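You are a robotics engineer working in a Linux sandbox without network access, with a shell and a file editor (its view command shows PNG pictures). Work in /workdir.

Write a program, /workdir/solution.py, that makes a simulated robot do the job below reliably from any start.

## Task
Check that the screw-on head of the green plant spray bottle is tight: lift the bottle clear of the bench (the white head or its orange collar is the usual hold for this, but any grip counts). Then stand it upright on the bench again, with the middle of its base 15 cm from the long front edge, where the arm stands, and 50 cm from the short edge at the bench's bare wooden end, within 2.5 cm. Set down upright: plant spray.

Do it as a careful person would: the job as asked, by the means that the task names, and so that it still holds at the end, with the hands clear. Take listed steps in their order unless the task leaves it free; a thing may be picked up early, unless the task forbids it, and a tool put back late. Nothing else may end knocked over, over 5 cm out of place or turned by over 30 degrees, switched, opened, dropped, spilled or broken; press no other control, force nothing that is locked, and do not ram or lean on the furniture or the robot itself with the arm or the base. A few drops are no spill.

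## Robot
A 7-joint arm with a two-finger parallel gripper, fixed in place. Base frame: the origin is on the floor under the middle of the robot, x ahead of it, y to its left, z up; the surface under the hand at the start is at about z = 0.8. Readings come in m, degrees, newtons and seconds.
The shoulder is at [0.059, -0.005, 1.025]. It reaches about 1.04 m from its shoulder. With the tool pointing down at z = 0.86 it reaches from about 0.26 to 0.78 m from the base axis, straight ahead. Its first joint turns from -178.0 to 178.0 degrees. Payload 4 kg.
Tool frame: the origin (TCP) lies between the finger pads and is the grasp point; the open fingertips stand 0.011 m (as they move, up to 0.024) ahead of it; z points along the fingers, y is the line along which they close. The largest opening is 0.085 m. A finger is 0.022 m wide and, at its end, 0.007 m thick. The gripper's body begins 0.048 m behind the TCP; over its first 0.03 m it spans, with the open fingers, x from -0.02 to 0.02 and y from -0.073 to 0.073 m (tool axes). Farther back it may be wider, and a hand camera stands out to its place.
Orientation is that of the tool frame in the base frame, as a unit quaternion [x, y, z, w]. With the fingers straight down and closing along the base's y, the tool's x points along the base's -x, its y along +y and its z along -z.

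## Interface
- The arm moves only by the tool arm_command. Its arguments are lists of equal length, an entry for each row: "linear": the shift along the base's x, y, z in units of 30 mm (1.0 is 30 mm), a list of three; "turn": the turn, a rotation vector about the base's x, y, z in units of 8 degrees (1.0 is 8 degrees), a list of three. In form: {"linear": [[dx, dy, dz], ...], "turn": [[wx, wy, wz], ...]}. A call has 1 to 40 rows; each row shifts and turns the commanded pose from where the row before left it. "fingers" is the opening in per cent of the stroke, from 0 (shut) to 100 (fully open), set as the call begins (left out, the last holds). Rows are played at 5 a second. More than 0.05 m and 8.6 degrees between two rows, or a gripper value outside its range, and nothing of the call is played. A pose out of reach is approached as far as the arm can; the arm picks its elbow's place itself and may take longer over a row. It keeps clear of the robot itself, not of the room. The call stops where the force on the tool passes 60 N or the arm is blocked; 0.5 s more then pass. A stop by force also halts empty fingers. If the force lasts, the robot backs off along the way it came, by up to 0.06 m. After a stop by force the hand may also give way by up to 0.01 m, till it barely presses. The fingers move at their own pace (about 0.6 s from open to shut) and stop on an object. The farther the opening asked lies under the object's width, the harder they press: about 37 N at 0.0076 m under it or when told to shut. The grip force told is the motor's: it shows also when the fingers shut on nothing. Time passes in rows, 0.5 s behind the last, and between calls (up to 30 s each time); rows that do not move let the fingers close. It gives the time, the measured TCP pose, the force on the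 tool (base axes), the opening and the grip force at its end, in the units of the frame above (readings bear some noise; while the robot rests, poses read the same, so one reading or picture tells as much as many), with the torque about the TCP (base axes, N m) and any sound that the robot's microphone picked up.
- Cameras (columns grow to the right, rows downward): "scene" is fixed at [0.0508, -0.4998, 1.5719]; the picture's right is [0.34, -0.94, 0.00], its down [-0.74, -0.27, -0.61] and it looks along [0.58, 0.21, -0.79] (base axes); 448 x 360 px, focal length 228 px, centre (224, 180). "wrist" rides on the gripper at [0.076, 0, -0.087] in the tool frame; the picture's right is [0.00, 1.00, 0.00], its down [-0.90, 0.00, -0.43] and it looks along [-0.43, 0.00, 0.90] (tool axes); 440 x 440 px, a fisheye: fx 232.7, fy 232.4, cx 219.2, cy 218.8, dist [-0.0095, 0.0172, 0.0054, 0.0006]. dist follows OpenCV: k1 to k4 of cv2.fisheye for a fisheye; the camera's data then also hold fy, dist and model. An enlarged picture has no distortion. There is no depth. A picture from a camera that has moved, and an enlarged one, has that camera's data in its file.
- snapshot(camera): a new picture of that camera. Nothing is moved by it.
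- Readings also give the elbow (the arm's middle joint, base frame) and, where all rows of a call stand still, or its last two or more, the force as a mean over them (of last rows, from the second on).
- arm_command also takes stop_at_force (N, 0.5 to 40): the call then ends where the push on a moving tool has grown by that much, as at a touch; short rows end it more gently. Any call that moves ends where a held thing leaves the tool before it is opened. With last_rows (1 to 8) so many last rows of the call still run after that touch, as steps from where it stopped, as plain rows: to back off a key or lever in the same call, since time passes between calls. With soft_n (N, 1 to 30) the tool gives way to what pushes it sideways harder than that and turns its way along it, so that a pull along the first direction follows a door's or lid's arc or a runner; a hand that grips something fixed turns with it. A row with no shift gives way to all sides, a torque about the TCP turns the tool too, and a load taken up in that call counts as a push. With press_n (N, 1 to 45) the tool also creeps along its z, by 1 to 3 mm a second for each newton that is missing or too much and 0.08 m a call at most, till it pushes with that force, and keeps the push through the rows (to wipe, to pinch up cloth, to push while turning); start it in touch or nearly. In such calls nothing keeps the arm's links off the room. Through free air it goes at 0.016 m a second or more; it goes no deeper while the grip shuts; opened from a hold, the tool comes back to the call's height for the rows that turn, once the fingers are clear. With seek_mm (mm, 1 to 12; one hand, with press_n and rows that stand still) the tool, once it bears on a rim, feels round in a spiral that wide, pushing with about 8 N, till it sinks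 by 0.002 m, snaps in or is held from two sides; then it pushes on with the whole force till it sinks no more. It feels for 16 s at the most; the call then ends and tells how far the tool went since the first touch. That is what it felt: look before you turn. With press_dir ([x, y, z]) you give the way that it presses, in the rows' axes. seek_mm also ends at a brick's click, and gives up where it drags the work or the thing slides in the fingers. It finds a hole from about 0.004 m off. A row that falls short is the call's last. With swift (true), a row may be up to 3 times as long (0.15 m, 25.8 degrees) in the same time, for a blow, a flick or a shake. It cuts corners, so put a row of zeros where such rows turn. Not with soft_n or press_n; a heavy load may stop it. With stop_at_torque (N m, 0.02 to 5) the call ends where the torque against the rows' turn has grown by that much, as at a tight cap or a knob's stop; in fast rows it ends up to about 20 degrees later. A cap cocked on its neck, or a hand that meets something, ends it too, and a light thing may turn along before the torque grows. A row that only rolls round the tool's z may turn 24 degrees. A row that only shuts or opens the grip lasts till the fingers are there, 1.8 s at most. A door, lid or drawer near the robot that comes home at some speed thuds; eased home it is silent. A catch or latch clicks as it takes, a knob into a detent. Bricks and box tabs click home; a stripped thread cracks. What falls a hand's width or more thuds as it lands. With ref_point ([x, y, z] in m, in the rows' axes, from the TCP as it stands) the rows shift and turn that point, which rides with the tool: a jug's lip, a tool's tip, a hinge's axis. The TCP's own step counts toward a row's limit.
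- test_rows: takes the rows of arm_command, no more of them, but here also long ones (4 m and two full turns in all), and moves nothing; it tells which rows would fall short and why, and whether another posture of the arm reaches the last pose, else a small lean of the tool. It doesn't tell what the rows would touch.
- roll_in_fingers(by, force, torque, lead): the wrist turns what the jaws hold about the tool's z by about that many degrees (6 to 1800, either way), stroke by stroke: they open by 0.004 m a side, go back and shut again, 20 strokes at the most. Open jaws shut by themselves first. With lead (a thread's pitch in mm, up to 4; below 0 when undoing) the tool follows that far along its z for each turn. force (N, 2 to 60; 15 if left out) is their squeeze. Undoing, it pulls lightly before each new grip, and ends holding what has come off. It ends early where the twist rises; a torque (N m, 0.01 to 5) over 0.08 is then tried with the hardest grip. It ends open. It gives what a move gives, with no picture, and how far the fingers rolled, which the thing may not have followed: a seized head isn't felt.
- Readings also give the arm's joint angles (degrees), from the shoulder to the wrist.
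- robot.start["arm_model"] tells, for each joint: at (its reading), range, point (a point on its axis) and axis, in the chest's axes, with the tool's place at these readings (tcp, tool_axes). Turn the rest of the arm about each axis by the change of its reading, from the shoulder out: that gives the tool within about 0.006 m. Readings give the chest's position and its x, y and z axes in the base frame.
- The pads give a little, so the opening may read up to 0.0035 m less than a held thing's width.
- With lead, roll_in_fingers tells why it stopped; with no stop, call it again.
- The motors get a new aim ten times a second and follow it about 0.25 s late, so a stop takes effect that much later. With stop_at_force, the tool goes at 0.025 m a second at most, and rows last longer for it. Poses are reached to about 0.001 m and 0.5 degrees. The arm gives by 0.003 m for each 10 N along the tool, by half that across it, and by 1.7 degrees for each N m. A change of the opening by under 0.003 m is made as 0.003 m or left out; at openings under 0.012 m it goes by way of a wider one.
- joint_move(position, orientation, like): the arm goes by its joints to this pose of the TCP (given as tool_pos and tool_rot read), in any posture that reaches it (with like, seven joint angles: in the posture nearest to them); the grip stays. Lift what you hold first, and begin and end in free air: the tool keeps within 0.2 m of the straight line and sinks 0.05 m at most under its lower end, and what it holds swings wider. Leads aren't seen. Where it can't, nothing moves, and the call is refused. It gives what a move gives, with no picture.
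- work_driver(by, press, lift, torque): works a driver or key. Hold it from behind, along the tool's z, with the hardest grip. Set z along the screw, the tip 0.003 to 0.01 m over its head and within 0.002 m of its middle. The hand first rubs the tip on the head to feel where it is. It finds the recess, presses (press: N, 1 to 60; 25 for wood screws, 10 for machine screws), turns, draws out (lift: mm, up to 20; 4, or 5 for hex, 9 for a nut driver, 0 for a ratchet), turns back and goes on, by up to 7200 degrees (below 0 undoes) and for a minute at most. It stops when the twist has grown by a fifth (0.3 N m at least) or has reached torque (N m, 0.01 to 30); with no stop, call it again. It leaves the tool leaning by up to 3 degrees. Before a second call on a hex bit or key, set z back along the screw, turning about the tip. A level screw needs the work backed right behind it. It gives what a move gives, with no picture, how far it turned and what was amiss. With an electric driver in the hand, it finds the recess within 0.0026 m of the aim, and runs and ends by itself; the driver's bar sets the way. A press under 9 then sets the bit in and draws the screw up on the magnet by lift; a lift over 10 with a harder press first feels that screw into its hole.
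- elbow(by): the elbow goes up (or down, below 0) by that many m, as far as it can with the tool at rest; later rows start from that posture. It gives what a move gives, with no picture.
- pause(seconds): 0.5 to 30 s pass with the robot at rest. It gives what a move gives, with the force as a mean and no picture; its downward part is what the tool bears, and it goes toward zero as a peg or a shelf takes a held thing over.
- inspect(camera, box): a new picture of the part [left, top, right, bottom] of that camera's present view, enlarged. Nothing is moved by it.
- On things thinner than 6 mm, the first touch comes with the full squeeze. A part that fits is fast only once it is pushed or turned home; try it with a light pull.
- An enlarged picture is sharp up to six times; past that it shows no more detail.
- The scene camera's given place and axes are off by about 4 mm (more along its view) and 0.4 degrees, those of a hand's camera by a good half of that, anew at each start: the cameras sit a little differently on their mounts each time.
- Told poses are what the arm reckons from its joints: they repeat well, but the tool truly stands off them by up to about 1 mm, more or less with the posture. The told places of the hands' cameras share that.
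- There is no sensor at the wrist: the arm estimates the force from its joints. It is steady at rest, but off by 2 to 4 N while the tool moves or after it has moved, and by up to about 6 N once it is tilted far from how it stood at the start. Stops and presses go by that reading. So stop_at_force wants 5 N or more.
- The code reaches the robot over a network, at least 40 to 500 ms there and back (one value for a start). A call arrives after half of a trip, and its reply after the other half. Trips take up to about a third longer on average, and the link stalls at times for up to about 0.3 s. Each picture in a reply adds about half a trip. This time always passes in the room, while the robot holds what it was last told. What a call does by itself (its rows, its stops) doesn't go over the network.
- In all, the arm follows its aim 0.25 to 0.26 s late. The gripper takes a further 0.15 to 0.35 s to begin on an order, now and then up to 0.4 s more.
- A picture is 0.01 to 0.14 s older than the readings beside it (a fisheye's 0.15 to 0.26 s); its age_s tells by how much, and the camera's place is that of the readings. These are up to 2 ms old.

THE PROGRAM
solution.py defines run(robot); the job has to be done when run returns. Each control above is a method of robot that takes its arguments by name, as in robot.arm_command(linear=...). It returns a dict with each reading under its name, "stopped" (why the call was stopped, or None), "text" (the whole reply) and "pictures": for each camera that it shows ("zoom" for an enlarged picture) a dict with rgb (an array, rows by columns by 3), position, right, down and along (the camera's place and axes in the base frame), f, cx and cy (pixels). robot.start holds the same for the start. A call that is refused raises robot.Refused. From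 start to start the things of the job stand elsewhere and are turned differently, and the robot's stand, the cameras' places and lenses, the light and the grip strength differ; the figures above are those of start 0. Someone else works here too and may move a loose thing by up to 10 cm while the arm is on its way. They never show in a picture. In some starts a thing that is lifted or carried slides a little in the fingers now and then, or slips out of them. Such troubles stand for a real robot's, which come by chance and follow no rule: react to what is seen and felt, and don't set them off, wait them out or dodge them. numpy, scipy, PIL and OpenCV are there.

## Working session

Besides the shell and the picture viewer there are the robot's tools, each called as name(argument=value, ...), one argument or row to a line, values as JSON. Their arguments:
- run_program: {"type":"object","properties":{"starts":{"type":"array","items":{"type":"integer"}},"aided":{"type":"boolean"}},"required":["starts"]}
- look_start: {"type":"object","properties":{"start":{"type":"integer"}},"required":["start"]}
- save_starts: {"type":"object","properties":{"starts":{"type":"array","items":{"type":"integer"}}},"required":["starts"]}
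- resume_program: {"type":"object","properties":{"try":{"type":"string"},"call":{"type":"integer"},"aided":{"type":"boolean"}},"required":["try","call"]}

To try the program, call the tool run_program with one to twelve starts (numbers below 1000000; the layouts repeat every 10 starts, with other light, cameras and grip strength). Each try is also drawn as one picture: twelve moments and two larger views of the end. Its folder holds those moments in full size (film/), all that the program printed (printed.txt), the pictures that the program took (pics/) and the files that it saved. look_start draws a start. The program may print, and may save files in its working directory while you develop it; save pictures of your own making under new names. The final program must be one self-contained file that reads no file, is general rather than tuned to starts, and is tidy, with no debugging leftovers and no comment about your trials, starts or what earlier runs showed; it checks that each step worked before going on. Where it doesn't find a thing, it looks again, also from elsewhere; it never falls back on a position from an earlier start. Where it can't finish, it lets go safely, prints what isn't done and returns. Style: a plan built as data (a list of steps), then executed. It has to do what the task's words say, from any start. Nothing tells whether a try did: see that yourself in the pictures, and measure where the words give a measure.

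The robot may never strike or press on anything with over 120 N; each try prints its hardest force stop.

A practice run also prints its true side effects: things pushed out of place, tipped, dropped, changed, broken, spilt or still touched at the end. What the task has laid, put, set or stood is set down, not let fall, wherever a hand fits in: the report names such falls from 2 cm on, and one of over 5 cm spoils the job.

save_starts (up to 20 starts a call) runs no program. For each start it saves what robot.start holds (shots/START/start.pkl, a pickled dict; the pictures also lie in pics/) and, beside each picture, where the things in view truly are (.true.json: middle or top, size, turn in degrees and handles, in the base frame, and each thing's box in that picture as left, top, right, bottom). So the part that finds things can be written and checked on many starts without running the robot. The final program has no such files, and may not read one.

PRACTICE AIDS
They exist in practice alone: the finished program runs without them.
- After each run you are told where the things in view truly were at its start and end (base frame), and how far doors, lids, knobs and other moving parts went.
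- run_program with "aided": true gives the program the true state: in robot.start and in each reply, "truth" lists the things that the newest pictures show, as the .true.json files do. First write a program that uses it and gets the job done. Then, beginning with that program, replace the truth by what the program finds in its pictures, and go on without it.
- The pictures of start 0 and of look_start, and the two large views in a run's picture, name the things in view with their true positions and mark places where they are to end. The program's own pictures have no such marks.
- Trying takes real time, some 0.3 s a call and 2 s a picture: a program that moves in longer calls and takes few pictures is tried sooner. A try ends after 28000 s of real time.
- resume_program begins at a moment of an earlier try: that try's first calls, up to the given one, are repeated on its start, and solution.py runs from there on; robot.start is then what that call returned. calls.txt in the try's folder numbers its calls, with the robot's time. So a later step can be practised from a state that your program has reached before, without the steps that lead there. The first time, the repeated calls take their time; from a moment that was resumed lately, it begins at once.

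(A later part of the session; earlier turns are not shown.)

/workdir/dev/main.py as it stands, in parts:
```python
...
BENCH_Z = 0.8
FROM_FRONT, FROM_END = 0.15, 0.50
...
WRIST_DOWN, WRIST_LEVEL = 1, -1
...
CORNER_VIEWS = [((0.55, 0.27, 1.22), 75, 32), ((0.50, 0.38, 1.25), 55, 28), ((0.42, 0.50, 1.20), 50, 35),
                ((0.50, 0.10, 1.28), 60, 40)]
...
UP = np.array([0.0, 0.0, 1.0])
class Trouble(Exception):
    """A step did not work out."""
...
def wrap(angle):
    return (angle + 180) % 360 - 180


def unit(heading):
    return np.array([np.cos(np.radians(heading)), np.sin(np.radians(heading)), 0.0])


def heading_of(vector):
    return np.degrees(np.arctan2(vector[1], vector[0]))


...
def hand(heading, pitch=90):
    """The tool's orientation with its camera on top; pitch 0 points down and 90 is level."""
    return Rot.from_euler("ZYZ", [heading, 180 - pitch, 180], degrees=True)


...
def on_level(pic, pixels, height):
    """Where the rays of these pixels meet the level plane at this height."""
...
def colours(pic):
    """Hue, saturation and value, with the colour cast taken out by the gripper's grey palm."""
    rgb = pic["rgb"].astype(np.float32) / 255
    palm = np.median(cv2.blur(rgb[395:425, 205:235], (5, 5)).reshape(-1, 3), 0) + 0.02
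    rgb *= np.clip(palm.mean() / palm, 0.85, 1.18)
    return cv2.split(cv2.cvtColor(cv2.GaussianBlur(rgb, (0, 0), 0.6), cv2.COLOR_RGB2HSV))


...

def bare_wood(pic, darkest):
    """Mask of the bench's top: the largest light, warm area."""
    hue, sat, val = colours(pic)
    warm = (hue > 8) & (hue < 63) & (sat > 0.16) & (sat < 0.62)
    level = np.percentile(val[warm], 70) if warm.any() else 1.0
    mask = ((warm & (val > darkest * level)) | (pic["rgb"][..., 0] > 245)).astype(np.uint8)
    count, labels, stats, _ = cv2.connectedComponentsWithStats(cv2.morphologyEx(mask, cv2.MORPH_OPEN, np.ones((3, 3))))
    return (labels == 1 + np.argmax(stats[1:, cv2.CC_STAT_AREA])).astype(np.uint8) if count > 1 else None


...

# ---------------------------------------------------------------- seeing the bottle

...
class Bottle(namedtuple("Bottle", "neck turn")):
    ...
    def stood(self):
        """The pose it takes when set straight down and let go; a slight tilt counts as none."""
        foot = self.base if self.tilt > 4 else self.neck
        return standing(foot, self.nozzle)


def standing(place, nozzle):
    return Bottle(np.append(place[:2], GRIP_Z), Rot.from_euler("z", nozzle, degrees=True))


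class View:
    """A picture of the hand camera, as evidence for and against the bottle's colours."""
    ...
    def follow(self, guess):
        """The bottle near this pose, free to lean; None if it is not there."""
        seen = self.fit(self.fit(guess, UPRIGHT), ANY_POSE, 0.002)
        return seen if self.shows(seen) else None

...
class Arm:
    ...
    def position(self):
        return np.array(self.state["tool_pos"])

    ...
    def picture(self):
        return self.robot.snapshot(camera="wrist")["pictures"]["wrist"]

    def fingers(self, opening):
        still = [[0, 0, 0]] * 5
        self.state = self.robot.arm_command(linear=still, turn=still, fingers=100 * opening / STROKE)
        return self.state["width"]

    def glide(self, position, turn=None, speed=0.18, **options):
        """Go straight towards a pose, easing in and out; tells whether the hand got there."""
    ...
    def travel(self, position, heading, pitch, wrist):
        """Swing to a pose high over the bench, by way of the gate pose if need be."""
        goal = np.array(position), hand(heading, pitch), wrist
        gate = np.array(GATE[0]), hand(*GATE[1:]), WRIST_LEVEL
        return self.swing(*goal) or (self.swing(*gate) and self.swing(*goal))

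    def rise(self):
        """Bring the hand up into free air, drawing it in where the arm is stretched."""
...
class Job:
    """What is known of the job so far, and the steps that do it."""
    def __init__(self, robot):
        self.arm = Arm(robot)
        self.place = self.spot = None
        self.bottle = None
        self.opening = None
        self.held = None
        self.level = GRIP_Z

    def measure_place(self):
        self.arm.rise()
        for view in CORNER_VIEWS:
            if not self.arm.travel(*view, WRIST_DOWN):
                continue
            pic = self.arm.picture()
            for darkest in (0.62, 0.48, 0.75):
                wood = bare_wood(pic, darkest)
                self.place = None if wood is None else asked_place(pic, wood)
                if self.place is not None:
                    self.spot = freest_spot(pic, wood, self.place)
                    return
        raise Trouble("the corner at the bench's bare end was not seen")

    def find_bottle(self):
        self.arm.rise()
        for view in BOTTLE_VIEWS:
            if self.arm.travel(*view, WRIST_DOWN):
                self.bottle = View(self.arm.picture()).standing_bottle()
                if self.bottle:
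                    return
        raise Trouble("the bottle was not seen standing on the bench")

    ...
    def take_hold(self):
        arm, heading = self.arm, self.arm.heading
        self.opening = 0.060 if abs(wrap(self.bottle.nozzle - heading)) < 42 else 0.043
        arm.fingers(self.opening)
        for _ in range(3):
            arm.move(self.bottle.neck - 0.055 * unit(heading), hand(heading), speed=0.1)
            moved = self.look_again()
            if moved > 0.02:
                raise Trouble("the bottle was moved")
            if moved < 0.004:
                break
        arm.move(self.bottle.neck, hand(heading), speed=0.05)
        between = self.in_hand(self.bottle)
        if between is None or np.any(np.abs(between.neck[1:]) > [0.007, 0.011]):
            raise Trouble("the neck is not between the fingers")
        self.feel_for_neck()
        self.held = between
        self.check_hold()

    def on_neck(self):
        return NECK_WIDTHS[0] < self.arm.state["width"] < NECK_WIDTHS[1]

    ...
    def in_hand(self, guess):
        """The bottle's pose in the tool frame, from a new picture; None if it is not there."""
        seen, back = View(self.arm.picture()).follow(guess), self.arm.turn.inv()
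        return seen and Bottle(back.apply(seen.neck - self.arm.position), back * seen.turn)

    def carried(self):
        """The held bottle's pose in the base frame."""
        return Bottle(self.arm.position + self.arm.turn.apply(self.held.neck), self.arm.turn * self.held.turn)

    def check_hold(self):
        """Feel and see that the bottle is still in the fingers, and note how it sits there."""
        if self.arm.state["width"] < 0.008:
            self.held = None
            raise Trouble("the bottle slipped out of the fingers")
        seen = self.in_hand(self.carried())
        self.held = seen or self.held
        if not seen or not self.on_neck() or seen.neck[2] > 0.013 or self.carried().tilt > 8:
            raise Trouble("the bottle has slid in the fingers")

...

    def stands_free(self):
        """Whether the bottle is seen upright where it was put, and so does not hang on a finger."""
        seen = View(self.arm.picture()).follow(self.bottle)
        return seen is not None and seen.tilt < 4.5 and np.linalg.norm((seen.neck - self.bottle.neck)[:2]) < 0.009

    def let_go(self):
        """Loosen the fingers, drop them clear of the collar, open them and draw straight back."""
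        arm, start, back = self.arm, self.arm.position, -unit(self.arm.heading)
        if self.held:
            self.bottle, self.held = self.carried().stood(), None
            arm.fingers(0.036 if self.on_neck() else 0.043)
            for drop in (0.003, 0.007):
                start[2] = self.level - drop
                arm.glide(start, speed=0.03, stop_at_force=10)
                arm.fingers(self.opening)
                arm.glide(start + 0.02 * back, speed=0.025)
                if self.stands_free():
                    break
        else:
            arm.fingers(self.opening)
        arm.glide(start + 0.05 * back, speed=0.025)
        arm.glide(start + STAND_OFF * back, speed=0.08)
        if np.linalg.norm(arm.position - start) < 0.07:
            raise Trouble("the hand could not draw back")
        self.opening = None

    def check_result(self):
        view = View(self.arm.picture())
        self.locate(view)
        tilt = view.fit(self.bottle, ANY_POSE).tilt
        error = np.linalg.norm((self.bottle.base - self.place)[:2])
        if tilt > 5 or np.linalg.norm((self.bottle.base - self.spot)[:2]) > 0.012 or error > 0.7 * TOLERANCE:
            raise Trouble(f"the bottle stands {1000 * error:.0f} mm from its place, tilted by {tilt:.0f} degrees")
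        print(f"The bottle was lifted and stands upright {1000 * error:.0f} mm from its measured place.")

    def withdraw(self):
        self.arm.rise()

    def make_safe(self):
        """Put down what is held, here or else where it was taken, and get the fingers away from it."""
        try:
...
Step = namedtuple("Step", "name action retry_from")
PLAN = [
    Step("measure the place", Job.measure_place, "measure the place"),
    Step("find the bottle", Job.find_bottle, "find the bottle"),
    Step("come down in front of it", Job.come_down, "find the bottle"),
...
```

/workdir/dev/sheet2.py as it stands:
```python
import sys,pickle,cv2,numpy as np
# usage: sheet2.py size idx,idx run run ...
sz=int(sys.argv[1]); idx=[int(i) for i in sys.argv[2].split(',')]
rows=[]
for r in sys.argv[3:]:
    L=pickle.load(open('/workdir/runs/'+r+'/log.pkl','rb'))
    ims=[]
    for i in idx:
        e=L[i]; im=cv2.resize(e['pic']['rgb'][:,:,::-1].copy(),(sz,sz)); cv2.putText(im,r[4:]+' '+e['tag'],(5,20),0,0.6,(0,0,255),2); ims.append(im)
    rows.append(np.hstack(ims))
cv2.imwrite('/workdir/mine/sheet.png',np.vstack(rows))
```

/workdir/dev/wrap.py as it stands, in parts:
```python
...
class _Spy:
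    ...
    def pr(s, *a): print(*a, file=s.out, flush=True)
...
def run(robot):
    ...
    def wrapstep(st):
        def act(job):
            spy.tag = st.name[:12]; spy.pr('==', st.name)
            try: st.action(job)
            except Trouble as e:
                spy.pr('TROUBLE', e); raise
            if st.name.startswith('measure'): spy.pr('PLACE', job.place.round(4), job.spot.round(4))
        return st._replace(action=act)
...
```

```bash
cd /workdir && grep -B3 -A26 -m1 TROUBLE runs/016_start50/out.txt | cut -c1-150 | sed 's/ q \[.*\]//'; echo; grep -B3 -A24 -m1 TROUBLE runs/016_start54/out.txt | cut -c1-150| sed 's/ q \[.*\]//';  python3 dev/sheet2.py 400 11,12,13 016_start50
```

```text
arm_c 59.1 [0.5831, -0.2376, 0.9781] F [ 3.1  0.4 -0.3] w 0.0344  
   look 11 ([0.584, -0.237, 0.915], -78.0, 9, [0.796, 1.034]) -0.0
      held ([-26.3, 5.0, -6.3], 'neck [ 0.5794 -0.2448  0.9518] noz 104 tilt 13.8 ERR [-6.2  0.   1.3] 2')
TROUBLE the bottle has slid in the fingers
arm_c 60.7 [0.5834, -0.2376, 0.9779] F [ 2.8 -0.1 -0.2] w 0.0344 stopped in row 4: the force on the tool changed b
arm_c 62.2 [0.5832, -0.2378, 0.9778] F [3.8 0.6 0.1] w 0.0344 stopped in row 5: the force on the tool changed by a
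arm_c 63.6 [0.5833, -0.238, 0.9777] F [ 3.5  0.4 -0.3] w 0.034 stopped in row 4: the force on the tool changed by 
arm_c 65.0 [0.5834, -0.238, 0.9777] F [ 2.7 -0.2 -0.4] w 0.034 stopped in row 4: the force on the tool changed by 
arm_c 66.4 [0.583, -0.2379, 0.9777] F [ 3.1 -1.1  0.7] w 0.034 stopped in row 4: the force on the tool changed by 
arm_c 68.0 [0.5832, -0.2378, 0.9777] F [ 2.9 -0.3  0.1] w 0.034 stopped in row 5: the force on the tool changed by
arm_c 70.2 [0.5832, -0.238, 0.9774] F [ 2.7  0.7 -1.3] w 0.0433  
arm_c 72.8 [0.5831, -0.2378, 0.9458] F [ 3.  -0.6  2. ] w 0.0437  
arm_c 74.3 [0.5831, -0.2379, 0.9457] F [ 3.2 -0.6  2. ] w 0.0437  
arm_c 76.5 [0.5647, -0.2453, 0.9448] F [ 2.1 -1.1  1.4] w 0.0437  
   look 12 ([0.566, -0.243, 0.915], -78.0, 10, [0.795, 1.035]) -0.0
      NOTFREE 21.1 [-1.4 21.2 -8.5] neck [ 0.5631 -0.2555  0.9395] noz 62 tilt 21.1 ERR [ -4.5  -4.7 -11. ] -40
arm_c 78.7 [0.5837, -0.2383, 0.9422] F [1.5 0.  3.1] w 0.0437  
arm_c 80.3 [0.5837, -0.2383, 0.9421] F [ 1.6 -0.   3.3] w 0.0437  
arm_c 82.5 [0.5653, -0.2454, 0.9404] F [2.7 0.3 2.6] w 0.0437  
   look 13 ([0.564, -0.24, 0.915], -78.0, 12, [0.794, 1.036]) -0.0
      NOTFREE 25.3 [ -3.7  28.6 -12.3] neck [ 0.5609 -0.2481  0.9357] noz 66 tilt 25.3 ERR [ -4.8  -0.3 -14.8] -36
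arm_c 85.5 [0.5366, -0.2583, 0.9398] F [ 2.4  0.6 -0.3] w 0.0433  
arm_c 87.7 [0.4733, -0.2869, 0.941] F [ 3.6  1.1 -2.3] w 0.0433  
== find the bottle
arm_c 90.5 [0.4733, -0.2859, 1.1594] F [ 2.3  1.4 -5.6] w 0.0433  
joint 102.5 [0.4499, 0.1496, 1.2499] F [ 0.9  0.7 -1.2] w 0.0429  {'heard': 'thud'}
   look 14 ([0.756, 0.222, 0.822], -61.0, 95, [0.785, 0.859]) 
joint 112.7 [0.47, -0.2502, 1.25] F [ 1.8  1.3 -0.9] w 0.0429  
   look 15 ([0.756, 0.222, 0.822], -61.0, 95, [0.785, 0.859]) 
== come down in front of it

arm_c 60.2 [0.6392, -0.3009, 1.0182] F [-0.7 -1.4  0.7] w 0.0357  
   look 9 ([0.629, -0.311, 0.958], -90.0, 17, [0.835, 1.081]) -0.0
      held ([-32.6, 9.1, -4.9], 'neck [ 0.6368 -0.3108  0.9855] noz 88 tilt 17.5 ERR [ 7.8  8.2 -8. ] -2')
TROUBLE the bottle has slid in the fingers
arm_c 64.8 [0.6401, -0.3006, 0.9748] F [-0.5 -2.1  2.3] w 0.0357 stopped in row 16: the force on the tool changed 
arm_c 67.0 [0.6398, -0.3001, 0.9748] F [-0.6 -1.1  1.6] w 0.0357 stopped in row 7: the force on the tool changed b
arm_c 68.6 [0.6403, -0.3009, 0.9748] F [-0.2 -0.7  1.6] w 0.0357 stopped in row 4: the force on the tool changed b
arm_c 70.5 [0.6404, -0.3005, 0.9747] F [ 0.4 -1.   3.2] w 0.0357 stopped in row 5: the force on the tool changed b
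arm_c 72.1 [0.6397, -0.3006, 0.9747] F [ 0.5 -1.5  0.5] w 0.0357 stopped in row 4: the force on the tool changed b
arm_c 73.9 [0.6403, -0.3008, 0.9747] F [-0.9 -0.8  1.6] w 0.0357 stopped in row 5: the force on the tool changed b
arm_c 76.0 [0.64, -0.3006, 0.9743] F [-0.6  0.1  1.8] w 0.0428  
arm_c 79.4 [0.6396, -0.3013, 0.9439] F [-0.8 -1.   3.6] w 0.0428  
arm_c 81.2 [0.6396, -0.3013, 0.9439] F [-0.7 -1.   3.3] w 0.0428  
arm_c 83.6 [0.6212, -0.3059, 0.9451] F [ 0.2 -1.5  1.5] w 0.0428  
   look 10 ([0.609, -0.31, 0.915], -88.0, 19, [0.79, 1.039]) -0.0
      NOTFREE 36.7 [ -9.2  45.6 -29.5] neck [ 0.6254 -0.3108  0.9185] noz 69 tilt 36.7 ERR [ 16.2   7.2 -32. ] -23
arm_c 86.4 [0.6408, -0.2999, 0.9419] F [-0.8 -2.4  3.9] w 0.0432  
arm_c 88.2 [0.6407, -0.2999, 0.9419] F [-0.8 -2.4  3.9] w 0.0432  
arm_c 90.6 [0.6207, -0.3063, 0.941] F [ 0.6 -1.5  4.9] w 0.0435  
   look 11 ([0.609, -0.307, 0.914], -89.0, 20, [0.79, 1.039]) -0.0
      NOTFREE 36.9 [-25.   45.6 -14. ] neck [ 0.6096 -0.3107  0.934 ] noz 62 tilt 36.9 ERR [  0.4   4.3 -15.5] -29
arm_c 94.2 [0.5922, -0.3134, 0.941] F [ 1.2 -1.2  0.5] w 0.0432  
arm_c 96.6 [0.524, -0.3321, 0.94] F [0.1 0.7 0.4] w 0.0428  
== find the bottle
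arm_c 99.6 [0.5241, -0.3325, 1.1598] F [-0.5 -1.9 -3.6] w 0.0428  
joint 109.9 [0.4499, 0.1506, 1.2497] F [ 0.7 -1.7  1.1] w 0.0428  {'heard': 'thud, thud'}
   look 12 ([0.778, -0.063, 0.822], -157.0, 95, [0.786, 0.859]) 
== come down in front of it
```

View /workdir/mine/sheet.png

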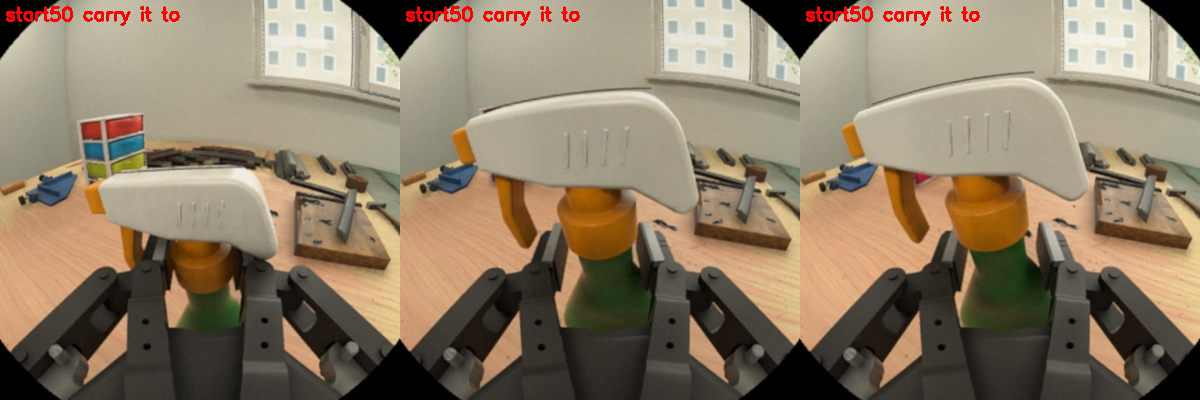

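```bash
cd /workdir && python3 - <<'E'
s=open('dev/main.py').read()
a=s.index('    def stands_free(self):'); b=s.index('    def check_result(self):')
s=s[:a]+'''    def stands_free(self):
        """Whether the bottle is seen upright where it was put, and so does not hang on a finger."""
        seen = View(self.arm.picture()).follow(self.bottle)
        return seen is not None and seen.tilt < 4.5 and np.linalg.norm((seen.neck - self.bottle.neck)[:2]) < 0.009

    def release(self, grip, drop):
        """Loosen the fingers, drop them clear of the collar, open them and ease back a little."""
        arm = self.arm
        self.bottle = self.carried().stood()
        arm.fingers(0.036 if self.on_neck() else 0.043)
        arm.glide(grip - drop * UP, speed=0.03, stop_at_force=10)
        arm.fingers(self.opening)
        arm.glide(arm.position - 0.02 * unit(arm.heading), speed=0.025)

    def square_up(self, grip):
        """Shut the flat pads on the neck again, which rights a bottle that leans on a finger."""
        self.arm.glide(grip, speed=0.025, stop_at_force=10)
        self.arm.fingers(0)
        self.held = self.in_hand(standing(grip, self.bottle.nozzle)) or self.held

    def let_go(self):
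        arm = self.arm
        if self.held:
            grip = np.append(arm.position[:2], self.level)
            self.release(grip, 0.003)
            for drop in (0.005, 0.007):
                if self.stands_free():
                    break
                self.square_up(grip)
                self.release(grip, drop)
            self.held = None
        else:
            arm.fingers(self.opening)
        start, back = arm.position, -unit(arm.heading)
        arm.glide(start + 0.03 * back, speed=0.025)
        arm.glide(start + 0.10 * back, speed=0.08)
        if np.linalg.norm(arm.position - start) < 0.05:
            raise Trouble("the hand could not draw back")
        self.opening = None

'''+s[b:]
open('dev/main.py','w').write(s)
E
(cat dev/main.py dev/wrap.py; echo; echo "MODES=['drop2','drop3','drop4']"; cat dev/fault.py) > solution.py; python3 -c "import solution"
```

```text
(no output)
```

run_program(
  starts=[50,54,51,53],
  aided=true,
)

```text
start 50: the program ran to its end; ended at 174 s after 89 calls; force stops 0; side effects: none; picture: runs/017_start50/film.png
truly, at the start (base frame, m): plant spray middle [0.586, -0.362, 0.912], turned -90.0 degrees; bench front top [0.545, -0.24, 0.8], turned -90.0 degrees; plant spray trigger middle [0.586, -0.331, 0.98], turned to -0.0 degrees (shut 0.0, open 20.0)
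truly, at the end (base frame, m): plant spray middle [0.562, 0.309, 0.912], turned -38.0 degrees; bench front top [0.545, -0.24, 0.8], turned -90.0 degrees; plant spray trigger middle [0.538, 0.328, 0.98], turned to -0.0 degrees (shut 0.0, open 20.0)
truly, parts that move: plant spray trigger turns from 0 (shut) to 20 (open) degrees: -0 at the start, -0 to -0 on the way, -0 at the end; green mini drawer slides from 0 (shut) to 88 (open) mm: -0 at the start, -0 to -0 on the way, -0 at the end; pink mini drawer slides from 0 (shut) to 88 (open) mm: -0 at the start, -0 to -0 on the way, -0 at the end; red mini drawer slides from 0 (shut) to 88 (open) mm: 0 at the start, 0 to 0 on the way, 0 at the end; front clamp screw turns from 0 (shut) to 1440 (open) degrees: 0 at the start, 0 to 0 on the way, 0 at the end; pliers handle turns from 0 (shut) to 14 (open) degrees: 14 at the start, 14 to 14 on the way, 14 at the end; blue mini drawer slides from 0 (shut) to 88 (open) mm: -0 at the start, -0 to -0 on the way, -0 at the end; side clamp jaw slides from 0 (shut) to 12 (open) mm: 0 at the start, 0 to 0 on the way, 0 at the end
FAULT drop4
  width after 0.0344
Could not carry it to its place: the bottle has slid in the fingers.
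The bottle was lifted and stands upright 3 mm from its measured place.

start 54: the program ran to its end; ended at 190 s after 85 calls; force stops 0; side effects: none; picture: runs/017_start54/film.png
truly, at the start (base frame, m): plant spray middle [0.632, -0.292, 0.912], turned -90.0 degrees; bench front top [0.595, -0.34, 0.8], turned -90.0 degrees; plant spray trigger middle [0.632, -0.261, 0.98], turned to -0.0 degrees (shut 0.0, open 20.0)
truly, at the end (base frame, m): plant spray middle [0.611, 0.187, 0.912], turned -50.0 degrees; bench front top [0.595, -0.34, 0.8], turned -90.0 degrees; plant spray trigger middle [0.592, 0.211, 0.98], turned to -0.0 degrees (shut 0.0, open 20.0); flat-nose pliers middle [0.602, 0.352, 0.807], turned -90.0 degrees
truly, parts that move: plant spray trigger turns from 0 (shut) to 20 (open) degrees: -0 at the start, -0 to -0 on the way, -0 at the end; pliers handle turns from 0 (shut) to 14 (open) degrees: 14 at the start, 14 to 14 on the way, 14 at the end; red mini drawer slides from 0 (shut) to 88 (open) mm: 0 at the start, 0 to 0 on the way, 0 at the end; blue mini drawer slides from 0 (shut) to 88 (open) mm: -0 at the start, -0 to -0 on the way, -0 at the end; green mini drawer slides from 0 (shut) to 88 (open) mm: -0 at the start, -0 to -0 on the way, -0 at the end; pink mini drawer slides from 0 (shut) to 88 (open) mm: -0 at the start, -0 to -0 on the way, -0 at the end; front clamp screw turns from 0 (shut) to 1440 (open) degrees: 0 at the start, 0 to 0 on the way, 0 at the end; front clamp jaw slides from 0 (shut) to 12 (open) mm: 0 at the start, 0 to 0 on the way, 0 at the end
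FAULT drop2
  width after 0.0357
Could not carry it to its place: the bottle has slid in the fingers.
The bottle was lifted and stands upright 2 mm from its measured place.

start 51: the program ran to its end; ended at 181 s after 85 calls; force stops 0; side effects: none; picture: runs/017_start51/film.png
truly, at the start (base frame, m): plant spray middle [0.549, -0.254, 0.912], turned -90.0 degrees; bench front top [0.595, -0.29, 0.8], turned -90.0 degrees; plant spray trigger middle [0.549, -0.223, 0.98], turned to -0.0 degrees (shut 0.0, open 20.0)
truly, at the end (base frame, m): plant spray middle [0.613, 0.255, 0.912], turned -41.0 degrees; bench front top [0.595, -0.29, 0.8], turned -90.0 degrees; plant spray trigger middle [0.59, 0.275, 0.98], turned to -0.0 degrees (shut 0.0, open 20.0); flat-nose pliers middle [0.602, 0.393, 0.807], turned -90.0 degrees; pliers handle middle [0.635, 0.402, 0.806], turned to 14.0 degrees (shut 0.0, open 14.0)
truly, parts that move: plant spray trigger turns from 0 (shut) to 20 (open) degrees: -0 at the start, -0 to -0 on the way, -0 at the end; pliers handle turns from 0 (shut) to 14 (open) degrees: 14 at the start, 14 to 14 on the way, 14 at the end; front clamp screw turns from 0 (shut) to 1440 (open) degrees: 0 at the start, 0 to 0 on the way, 0 at the end; red mini drawer slides from 0 (shut) to 88 (open) mm: 0 at the start, 0 to 0 on the way, 0 at the end; blue mini drawer slides from 0 (shut) to 88 (open) mm: -0 at the start, -0 to -0 on the way, -0 at the end; green mini drawer slides from 0 (shut) to 88 (open) mm: -0 at the start, -0 to -0 on the way, -0 at the end; pink mini drawer slides from 0 (shut) to 88 (open) mm: -0 at the start, -0 to -0 on the way, -0 at the end; front clamp jaw slides from 0 (shut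) to 12 (open) mm: 0 at the start, 0 to 0 on the way, 0 at the end
FAULT drop2
  width after 0.0357
Could not carry it to its place: the bottle has slid in the fingers.
The bottle was lifted and stands upright 2 mm from its measured place.

start 53: the program ran to its end; ended at 217 s after 92 calls; force stops 0; side effects: none; picture: runs/017_start53/film.png
truly, at the start (base frame, m): plant spray middle [0.617, -0.225, 0.912], turned -90.0 degrees; bench front top [0.545, -0.29, 0.8], turned -90.0 degrees
truly, at the end (base frame, m): plant spray middle [0.562, 0.254, 0.912], turned -48.0 degrees; bench front top [0.545, -0.29, 0.8], turned -90.0 degrees; plant spray trigger middle [0.542, 0.276, 0.98], turned to -0.0 degrees (shut 0.0, open 20.0)
truly, parts that move: front clamp screw turns from 0 (shut) to 1440 (open) degrees: 0 at the start, 0 to 0 on the way, 0 at the end; plant spray trigger turns from 0 (shut) to 20 (open) degrees: -0 at the start, -0 to -0 on the way, -0 at the end; red mini drawer slides from 0 (shut) to 88 (open) mm: 0 at the start, 0 to 0 on the way, 0 at the end; blue mini drawer slides from 0 (shut) to 88 (open) mm: -0 at the start, -0 to -0 on the way, -0 at the end; green mini drawer slides from 0 (shut) to 88 (open) mm: -0 at the start, -0 to -0 on the way, -0 at the end; pink mini drawer slides from 0 (shut) to 88 (open) mm: -0 at the start, -0 to -0 on the way, -0 at the end; front clamp jaw slides from 0 (shut) to 12 (open) mm: 0 at the start, 0 to 0 on the way, 0 at the end; pliers handle turns from 0 (shut) to 14 (open) degrees: 14 at the start, 14 to 14 on the way, 14 at the end
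FAULT drop2
  width after 0.0369
Could not carry it to its place: the bottle has slid in the fingers.
The bottle was lifted and stands upright 3 mm from its measured place.
```

```bash
cd /workdir && grep -E "PLACE" runs/017_start54/out.txt; tail -24 runs/017_start54/out.txt | cut -c1-170 | grep -E "held|seen|free|look|stopped"; python3 dev/margins.py 014 017 | cut -c1-60; python3 - <<'E'
import pickle,numpy as np
e=pickle.load(open('/workdir/runs/017_start54/log.pkl','rb'))[0]
print({k:v for k,v in e['pic'].items() if k!='rgb'}); print(e['state']['tool_pos'], e['state']['tool_rot'])
E
```

```text
PLACE [0.6206 0.1844 0.8   ] [0.6206 0.1844 0.8   ]
      held ([-9.9, 1.4, -2.1], 'neck [0.6229 0.0586 0.968 ] noz 123 tilt 0.5 ERR [ 5.7  2.4 -9.5] 1')
   look 25 ([0.609, 0.185, 0.942], -49.0, 0, [0.829, 1.054]) -0.0
      held ([-9.8, 1.2, -1.8], 'neck [0.6202 0.1823 0.9676] noz 132 tilt 0.7 ERR [ 6.   3.4 -9.9] 1')
   look 26 ([0.61, 0.187, 0.942], -49.0, 0, [0.829, 1.055]) -0.0
      held ([-9.6, 1.1, -2.4], 'neck [0.6205 0.184  0.9681] noz 131 tilt 0.6 ERR [ 5.3  3.  -9.4] -0')
arm_c 172.0 [0.6216, 0.1863, 0.9483] F [ 0.2 -0.9 -0.9] w 0.0272 q [-27, 60, -26, 120, 62, -69, 8] stopped in row 13: the force on the tool changed by as much as was aske
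   look 27 ([0.611, 0.187, 0.912], -50.0, 0, [0.8, 1.025]) -0.0
      free 0.3 [  2.6   2.  -10.3] neck [0.6235 0.1857 0.9377] noz 133 tilt 0.3 ERR [ 7.4  4.9 -9.8] 3
   look 28 ([0.611, 0.187, 0.912], -50.0, 0, [0.8, 1.025]) -0.0
      seen neck [0.623  0.1849 0.948 ] noz 131 tilt 0.0 ERR [6.9 4.  0.5] 1  0.0024
014_start50 [-0.  2.] [0. 0.] [  12. -537.] find 0.87/0.78 c
017_start50 [-0.  2.] [0. 0.] [-2.  4.] find 0.83/0.68 come 
014_start51 [-1.  1.] [0. 0.] [-1.  1.] find 0.87/0.73 come 
017_start51 [-1.  1.] [0. 0.] [-1. -0.] find 0.86/0.73 come 
014_start52 [ 1. -4.] [0. 0.] [-0. -7.] find 0.87/0.64 come 
014_start53 [ 1. -1.] [0. 0.] [-4. -4.] find 0.80/0.67 come 
017_start53 [ 1. -1.] [0. 0.] [-3. -2.] find 0.80/0.63 come 
014_start54 [  1. -16.] [0. 0.] [  12. -500.] find 0.83/0.70
017_start54 [  1. -16.] [0. 0.] [ -4. -19.] find 0.84/0.68 c
014_start55 [ 0. -1.] [0. 0.] [ 4. -3.] find 0.79/0.70 come 
014_start56 [-1.  5.] [0. 0.] [0. 3.] find 0.86/0.82 come 0.
014_start57 [1. 0.] [0. 0.] [  58. -272.] find 0.71/0.58 com
014_start58 [-1.  0.] [0. 0.] [-3.  0.] find 0.84/0.65 come 
014_start59 [-2.  2.] [0. 0.] [ 3. -3.] find 0.87/0.73 come 
{'position': array([0.5547, 0.2865, 1.3342]), 'right': array([ 0.9669, -0.2551, -0.0014]), 'down': array([-0.2536, -0.9606, -0.1143]), 'along': array([ 0.0278,  0.1109, -0.9934]), 'f': 232.7, 'cx': 219.2, 'cy': 218.8, 'fy': 232.4, 'dist': array([-0.0095,  0.0172,  0.0054,  0.0006]), 'model': 'fisheye', 'age_s': 0.243}
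[0.5498, 0.2695, 1.2203] [0.761, 0.586, 0.219, -0.169]
```

```bash
cd /workdir && python3 - <<'E'
s=open('dev/main.py').read()
def rep(a,b):
    global s
    assert s.count(a)==1,a
    s=s.replace(a,b)
a=s.index('def bare_wood('); b=s.index('# ---------------------------------------------------------------- seeing the bottle')
s=s[:a]+'''class Edge(namedtuple("Edge", "normal points")):
    """A straight edge of the bench's top: its inward normal and the points seen of it."""

    def distance(self, point):
        return float(np.mean((point[:2] - self.points) @ self.normal))


def between(front, end, from_front, from_end):
    """The point of the bench's top at these distances from two edges."""
    offsets = [from_front - front.distance(np.zeros(2)), from_end - end.distance(np.zeros(2))]
    return np.append(np.linalg.solve([front.normal, end.normal], offsets), BENCH_Z)


class BenchTop:
    """The largest light, warm area of a picture, with its outline laid on the bench's plane."""

    def __init__(self, pic, darkest):
        hue, sat, val = colours(pic)
        warm = (hue > 8) & (hue < 63) & (sat > 0.16) & (sat < 0.62)
        level = np.percentile(val[warm], 70) if warm.any() else 1.0
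        mask = ((warm & (val > darkest * level)) | (pic["rgb"][..., 0] > 245)).astype(np.uint8)
        mask = cv2.morphologyEx(mask, cv2.MORPH_OPEN, np.ones((3, 3)))
        outlines = cv2.findContours(mask, cv2.RETR_EXTERNAL, cv2.CHAIN_APPROX_NONE)[0]
        points = on_level(pic, max(outlines, key=cv2.contourArea, default=np.zeros((1, 1, 2)))[:, 0], BENCH_Z)
        chords = np.roll(points, -4, 0) - np.roll(points, 4, 0)
        spans = np.maximum(np.linalg.norm(chords, axis=1), 1e-6)
        near = np.linalg.norm(points - pic["position"][:2], axis=1) < 1.0
        self.points, self.lengths = points[near], spans[near] / 8
        self.inward = (chords[:, ::-1] * [-1, 1] / spans[:, None])[near]
        self.taken = on_level(pic, np.argwhere(mask == 0)[:, ::-1], BENCH_Z)

    def edge(self, facing, spread):
        """The longest straight part of the outline whose inward normal has about this heading, or None."""
        longest, best = 0.25, None
        for heading in facing + np.arange(-spread, spread + 0.1, 0.5):
            normal = unit(heading)[:2]
            alike = self.inward @ normal > 0.8
            if alike.any():
                depth = self.points @ normal
                bins = (depth - depth[alike].min()) / 0.003
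                votes = np.convolve(np.bincount(np.round(bins[alike]).astype(int), self.lengths[alike]), np.ones(3))
                if votes.max() > longest:
                    longest, best = votes.max(), self.points[alike & (np.abs(bins - votes.argmax() + 1) < 2)]
        if best is None:
            return None
        normal = np.linalg.svd(best - best.mean(0), full_matrices=False)[2][1]
        return Edge(normal * np.sign(normal @ unit(facing)[:2]), best)

    def corner(self):
        """The front edge and the end edge on its left, if they meet in a square corner; else None."""
        front = self.edge(0, 30)
        end = front and self.edge(heading_of(front.normal) - 90, 2)
        if end is None or abs(front.normal @ end.normal) > np.sin(np.radians(2)):
            return None
        corner = between(front, end, 0, 0)[:2]
        gap = max(np.linalg.norm(edge.points - corner, axis=1).min() for edge in (front, end))
        return (front, end) if gap < 0.04 else None

    def freest_spot(self, place):
        """The place itself, or a spot well within the tolerance that leaves more room to other things."""
        spots = [place] + [place + far * unit(heading) for far in (0.006, 0.012) for heading in range(0, 360, 30)]
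        return max(spots, key=lambda spot: min(np.linalg.norm(self.taken - spot[:2], axis=1).min(), 0.05))


'''+s[b:]
a=s.index('    def measure_place(self):'); b=s.index('    def find_bottle(self):')
s=s[:a]+'''    def bench_tops(self):
        """Readings of the bench's top in a new picture, with more and less allowance for shade."""
        pic = self.arm.picture()
        return (BenchTop(pic, darkest) for darkest in (0.62, 0.48, 0.75))

    def find_corner(self):
        self.arm.rise()
        for view in CORNER_VIEWS:
            if self.arm.travel(*view, WRIST_DOWN):
                for self.top in self.bench_tops():
                    self.edges = self.top.corner()
                    if self.edges:
                        return
        raise Trouble("the corner at the bench's bare end was not seen")

    def measure_place(self):
        """Measure the end edge again from nearly above it, where a tilt of the camera matters less."""
        front, end = self.edges
        self.arm.glide(between(front, end, 0.10, 0.17) + 0.30 * UP, hand(heading_of(end.normal) + 150, 45))
        for top in self.bench_tops():
            closer = top.edge(heading_of(end.normal), 2)
            if closer and abs(closer.distance(between(front, end, FROM_FRONT, 0))) < 0.035:
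                end = closer
                break
        self.place = between(front, end, FROM_FRONT, FROM_END)
        self.spot = self.top.freest_spot(self.place)

'''+s[b:]
rep('''                for self.top in self.bench_tops():
                    self.edges = self.top.corner()
''','''                for top in self.bench_tops():
                    self.top, self.edges = top, top.corner()
''')
rep('''        self.place = self.spot = None
''','''        self.top = self.edges = None
        self.place = self.spot = None
''')
rep('''    Step("measure the place", Job.measure_place, "measure the place"),
''','''    Step("find the bench's corner", Job.find_corner, "find the bench's corner"),
    Step("measure the place", Job.measure_place, "find the bench's corner"),
''')
s=s.replace('''        between = self.in_hand(self.bottle)
        if between is None or np.any(np.abs(between.neck[1:])''','''        seen = self.in_hand(self.bottle)
        if seen is None or np.any(np.abs(seen.neck[1:])''').replace("self.held = between","self.held = seen")
open('dev/main.py','w').write(s)
w=open('dev/wrap.py').read()
w=w.replace("spy.pr('PLACE', job.place.round(4), job.spot.round(4))","spy.pr('PLACE', job.place.round(4), job.spot.round(4), between(*job.edges, FROM_FRONT, FROM_END).round(4))")
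open('dev/wrap.py','w').write(w)
E
cat > dev/t_corner.py <<'E'
import sys,glob,pickle,numpy as np
sys.path.insert(0,'/workdir/dev'); from main import *
G={0:(.57,.30),1:(.62,.25),2:(.57,.25),3:(.57,.25),4:(.62,.20),5:(.67,.25),6:(.67,.25),7:(.62,.30),8:(.62,.25),9:(.62,.25)}
for d in sorted(sum([glob.glob(f'/workdir/runs/{p}_start*') for p in sys.argv[1:]],[])):
    s=int(d.split('start')[1]); pic=pickle.load(open(d+'/log.pkl','rb'))[0]['pic']; o=[]
    for dk in (0.62,0.48,0.75):
        t=BenchTop(pic,dk); c=t.corner()
        o.append(c and ((between(*c,.15,.5)[:2]-G[s%10])*1000).round().astype(int).tolist())
    print(s,o,end=' | ')
E
python3 dev/t_corner.py 009 010 013 014; cat dev/main.py dev/wrap.py > solution.py
```

```text
20 [[-2, -1], [-3, 1], [-1, -3]] | 21 [[0, -4], [-1, -3], [1, -6]] | 22 [[6, 0], [4, 0], [7, -3]] | 23 [[-2, 2], [-2, 3], [0, -1]] | 24 [[-2, 2], [-4, 4], [-1, 0]] | 25 [[0, 2], [-2, 2], [1, 1]] | 26 [[-7, 0], [-8, 0], [-5, -3]] | 27 [[-2, -1], [-3, 0], [0, -4]] | 28 [[-1, -1], [-3, 0], [0, -3]] | 29 [[-2, 2], [-4, 3], [-1, -1]] | 30 [[-4, 2], [-5, 4], [-3, -1]] | 31 [[-2, 3], [-4, 3], [-1, 1]] | 32 [[0, 3], [-2, 5], [2, 1]] | 33 [[-7, 0], [-7, 1], [-5, -2]] | 34 [[-2, 1], [-3, 3], [-1, 0]] | 35 [[-2, -1], [-3, -1], [0, -1]] | 27 [[-2, -1], [-3, 0], [0, -4]] | 36 [[-5, 1], [-6, 1], [-4, 0]] | 37 [[-2, 10], [-3, 12], [-1, 8]] | 38 [[2, 3], [1, 4], [3, 1]] | 39 [[-1, 5], [-2, 5], [-1, 5]] | 40 [[-2, 5], [-3, 6], [-1, 2]] | 41 [[-1, 0], [-3, 0], [0, -2]] | 42 [[-1, 1], [-2, 3], [0, -1]] | 43 [[-2, 2], [-3, 4], [0, 0]] | 44 [[3, 0], [2, 0], [4, -2]] | 45 [[-2, -2], [-3, -1], [0, -4]] | 47 [[1, 1], [0, 2], [2, -2]] | 50 [[0, 2], [-2, 5], [1, -1]] | 51 [[-1, 1], [-2, 2], [0, -1]] | 52 [[1, -4], [0, -1], [3, -7]] | 53 [[1, -1], [0, 1], [2, -3]] | 54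 [[1, -16], [0, -16], [2, -16]] | 55 [[0, -1], [-1, -1], [1, -1]] | 56 [[-1, 5], [-2, 6], [0, 2]] | 57 [[1, 0], [0, 0], [2, 0]] | 58 [[-2, 0], [-3, 2], [0, -3]] | 59 [[-2, 2], [-4, 4], [-1, -1]] | 
```

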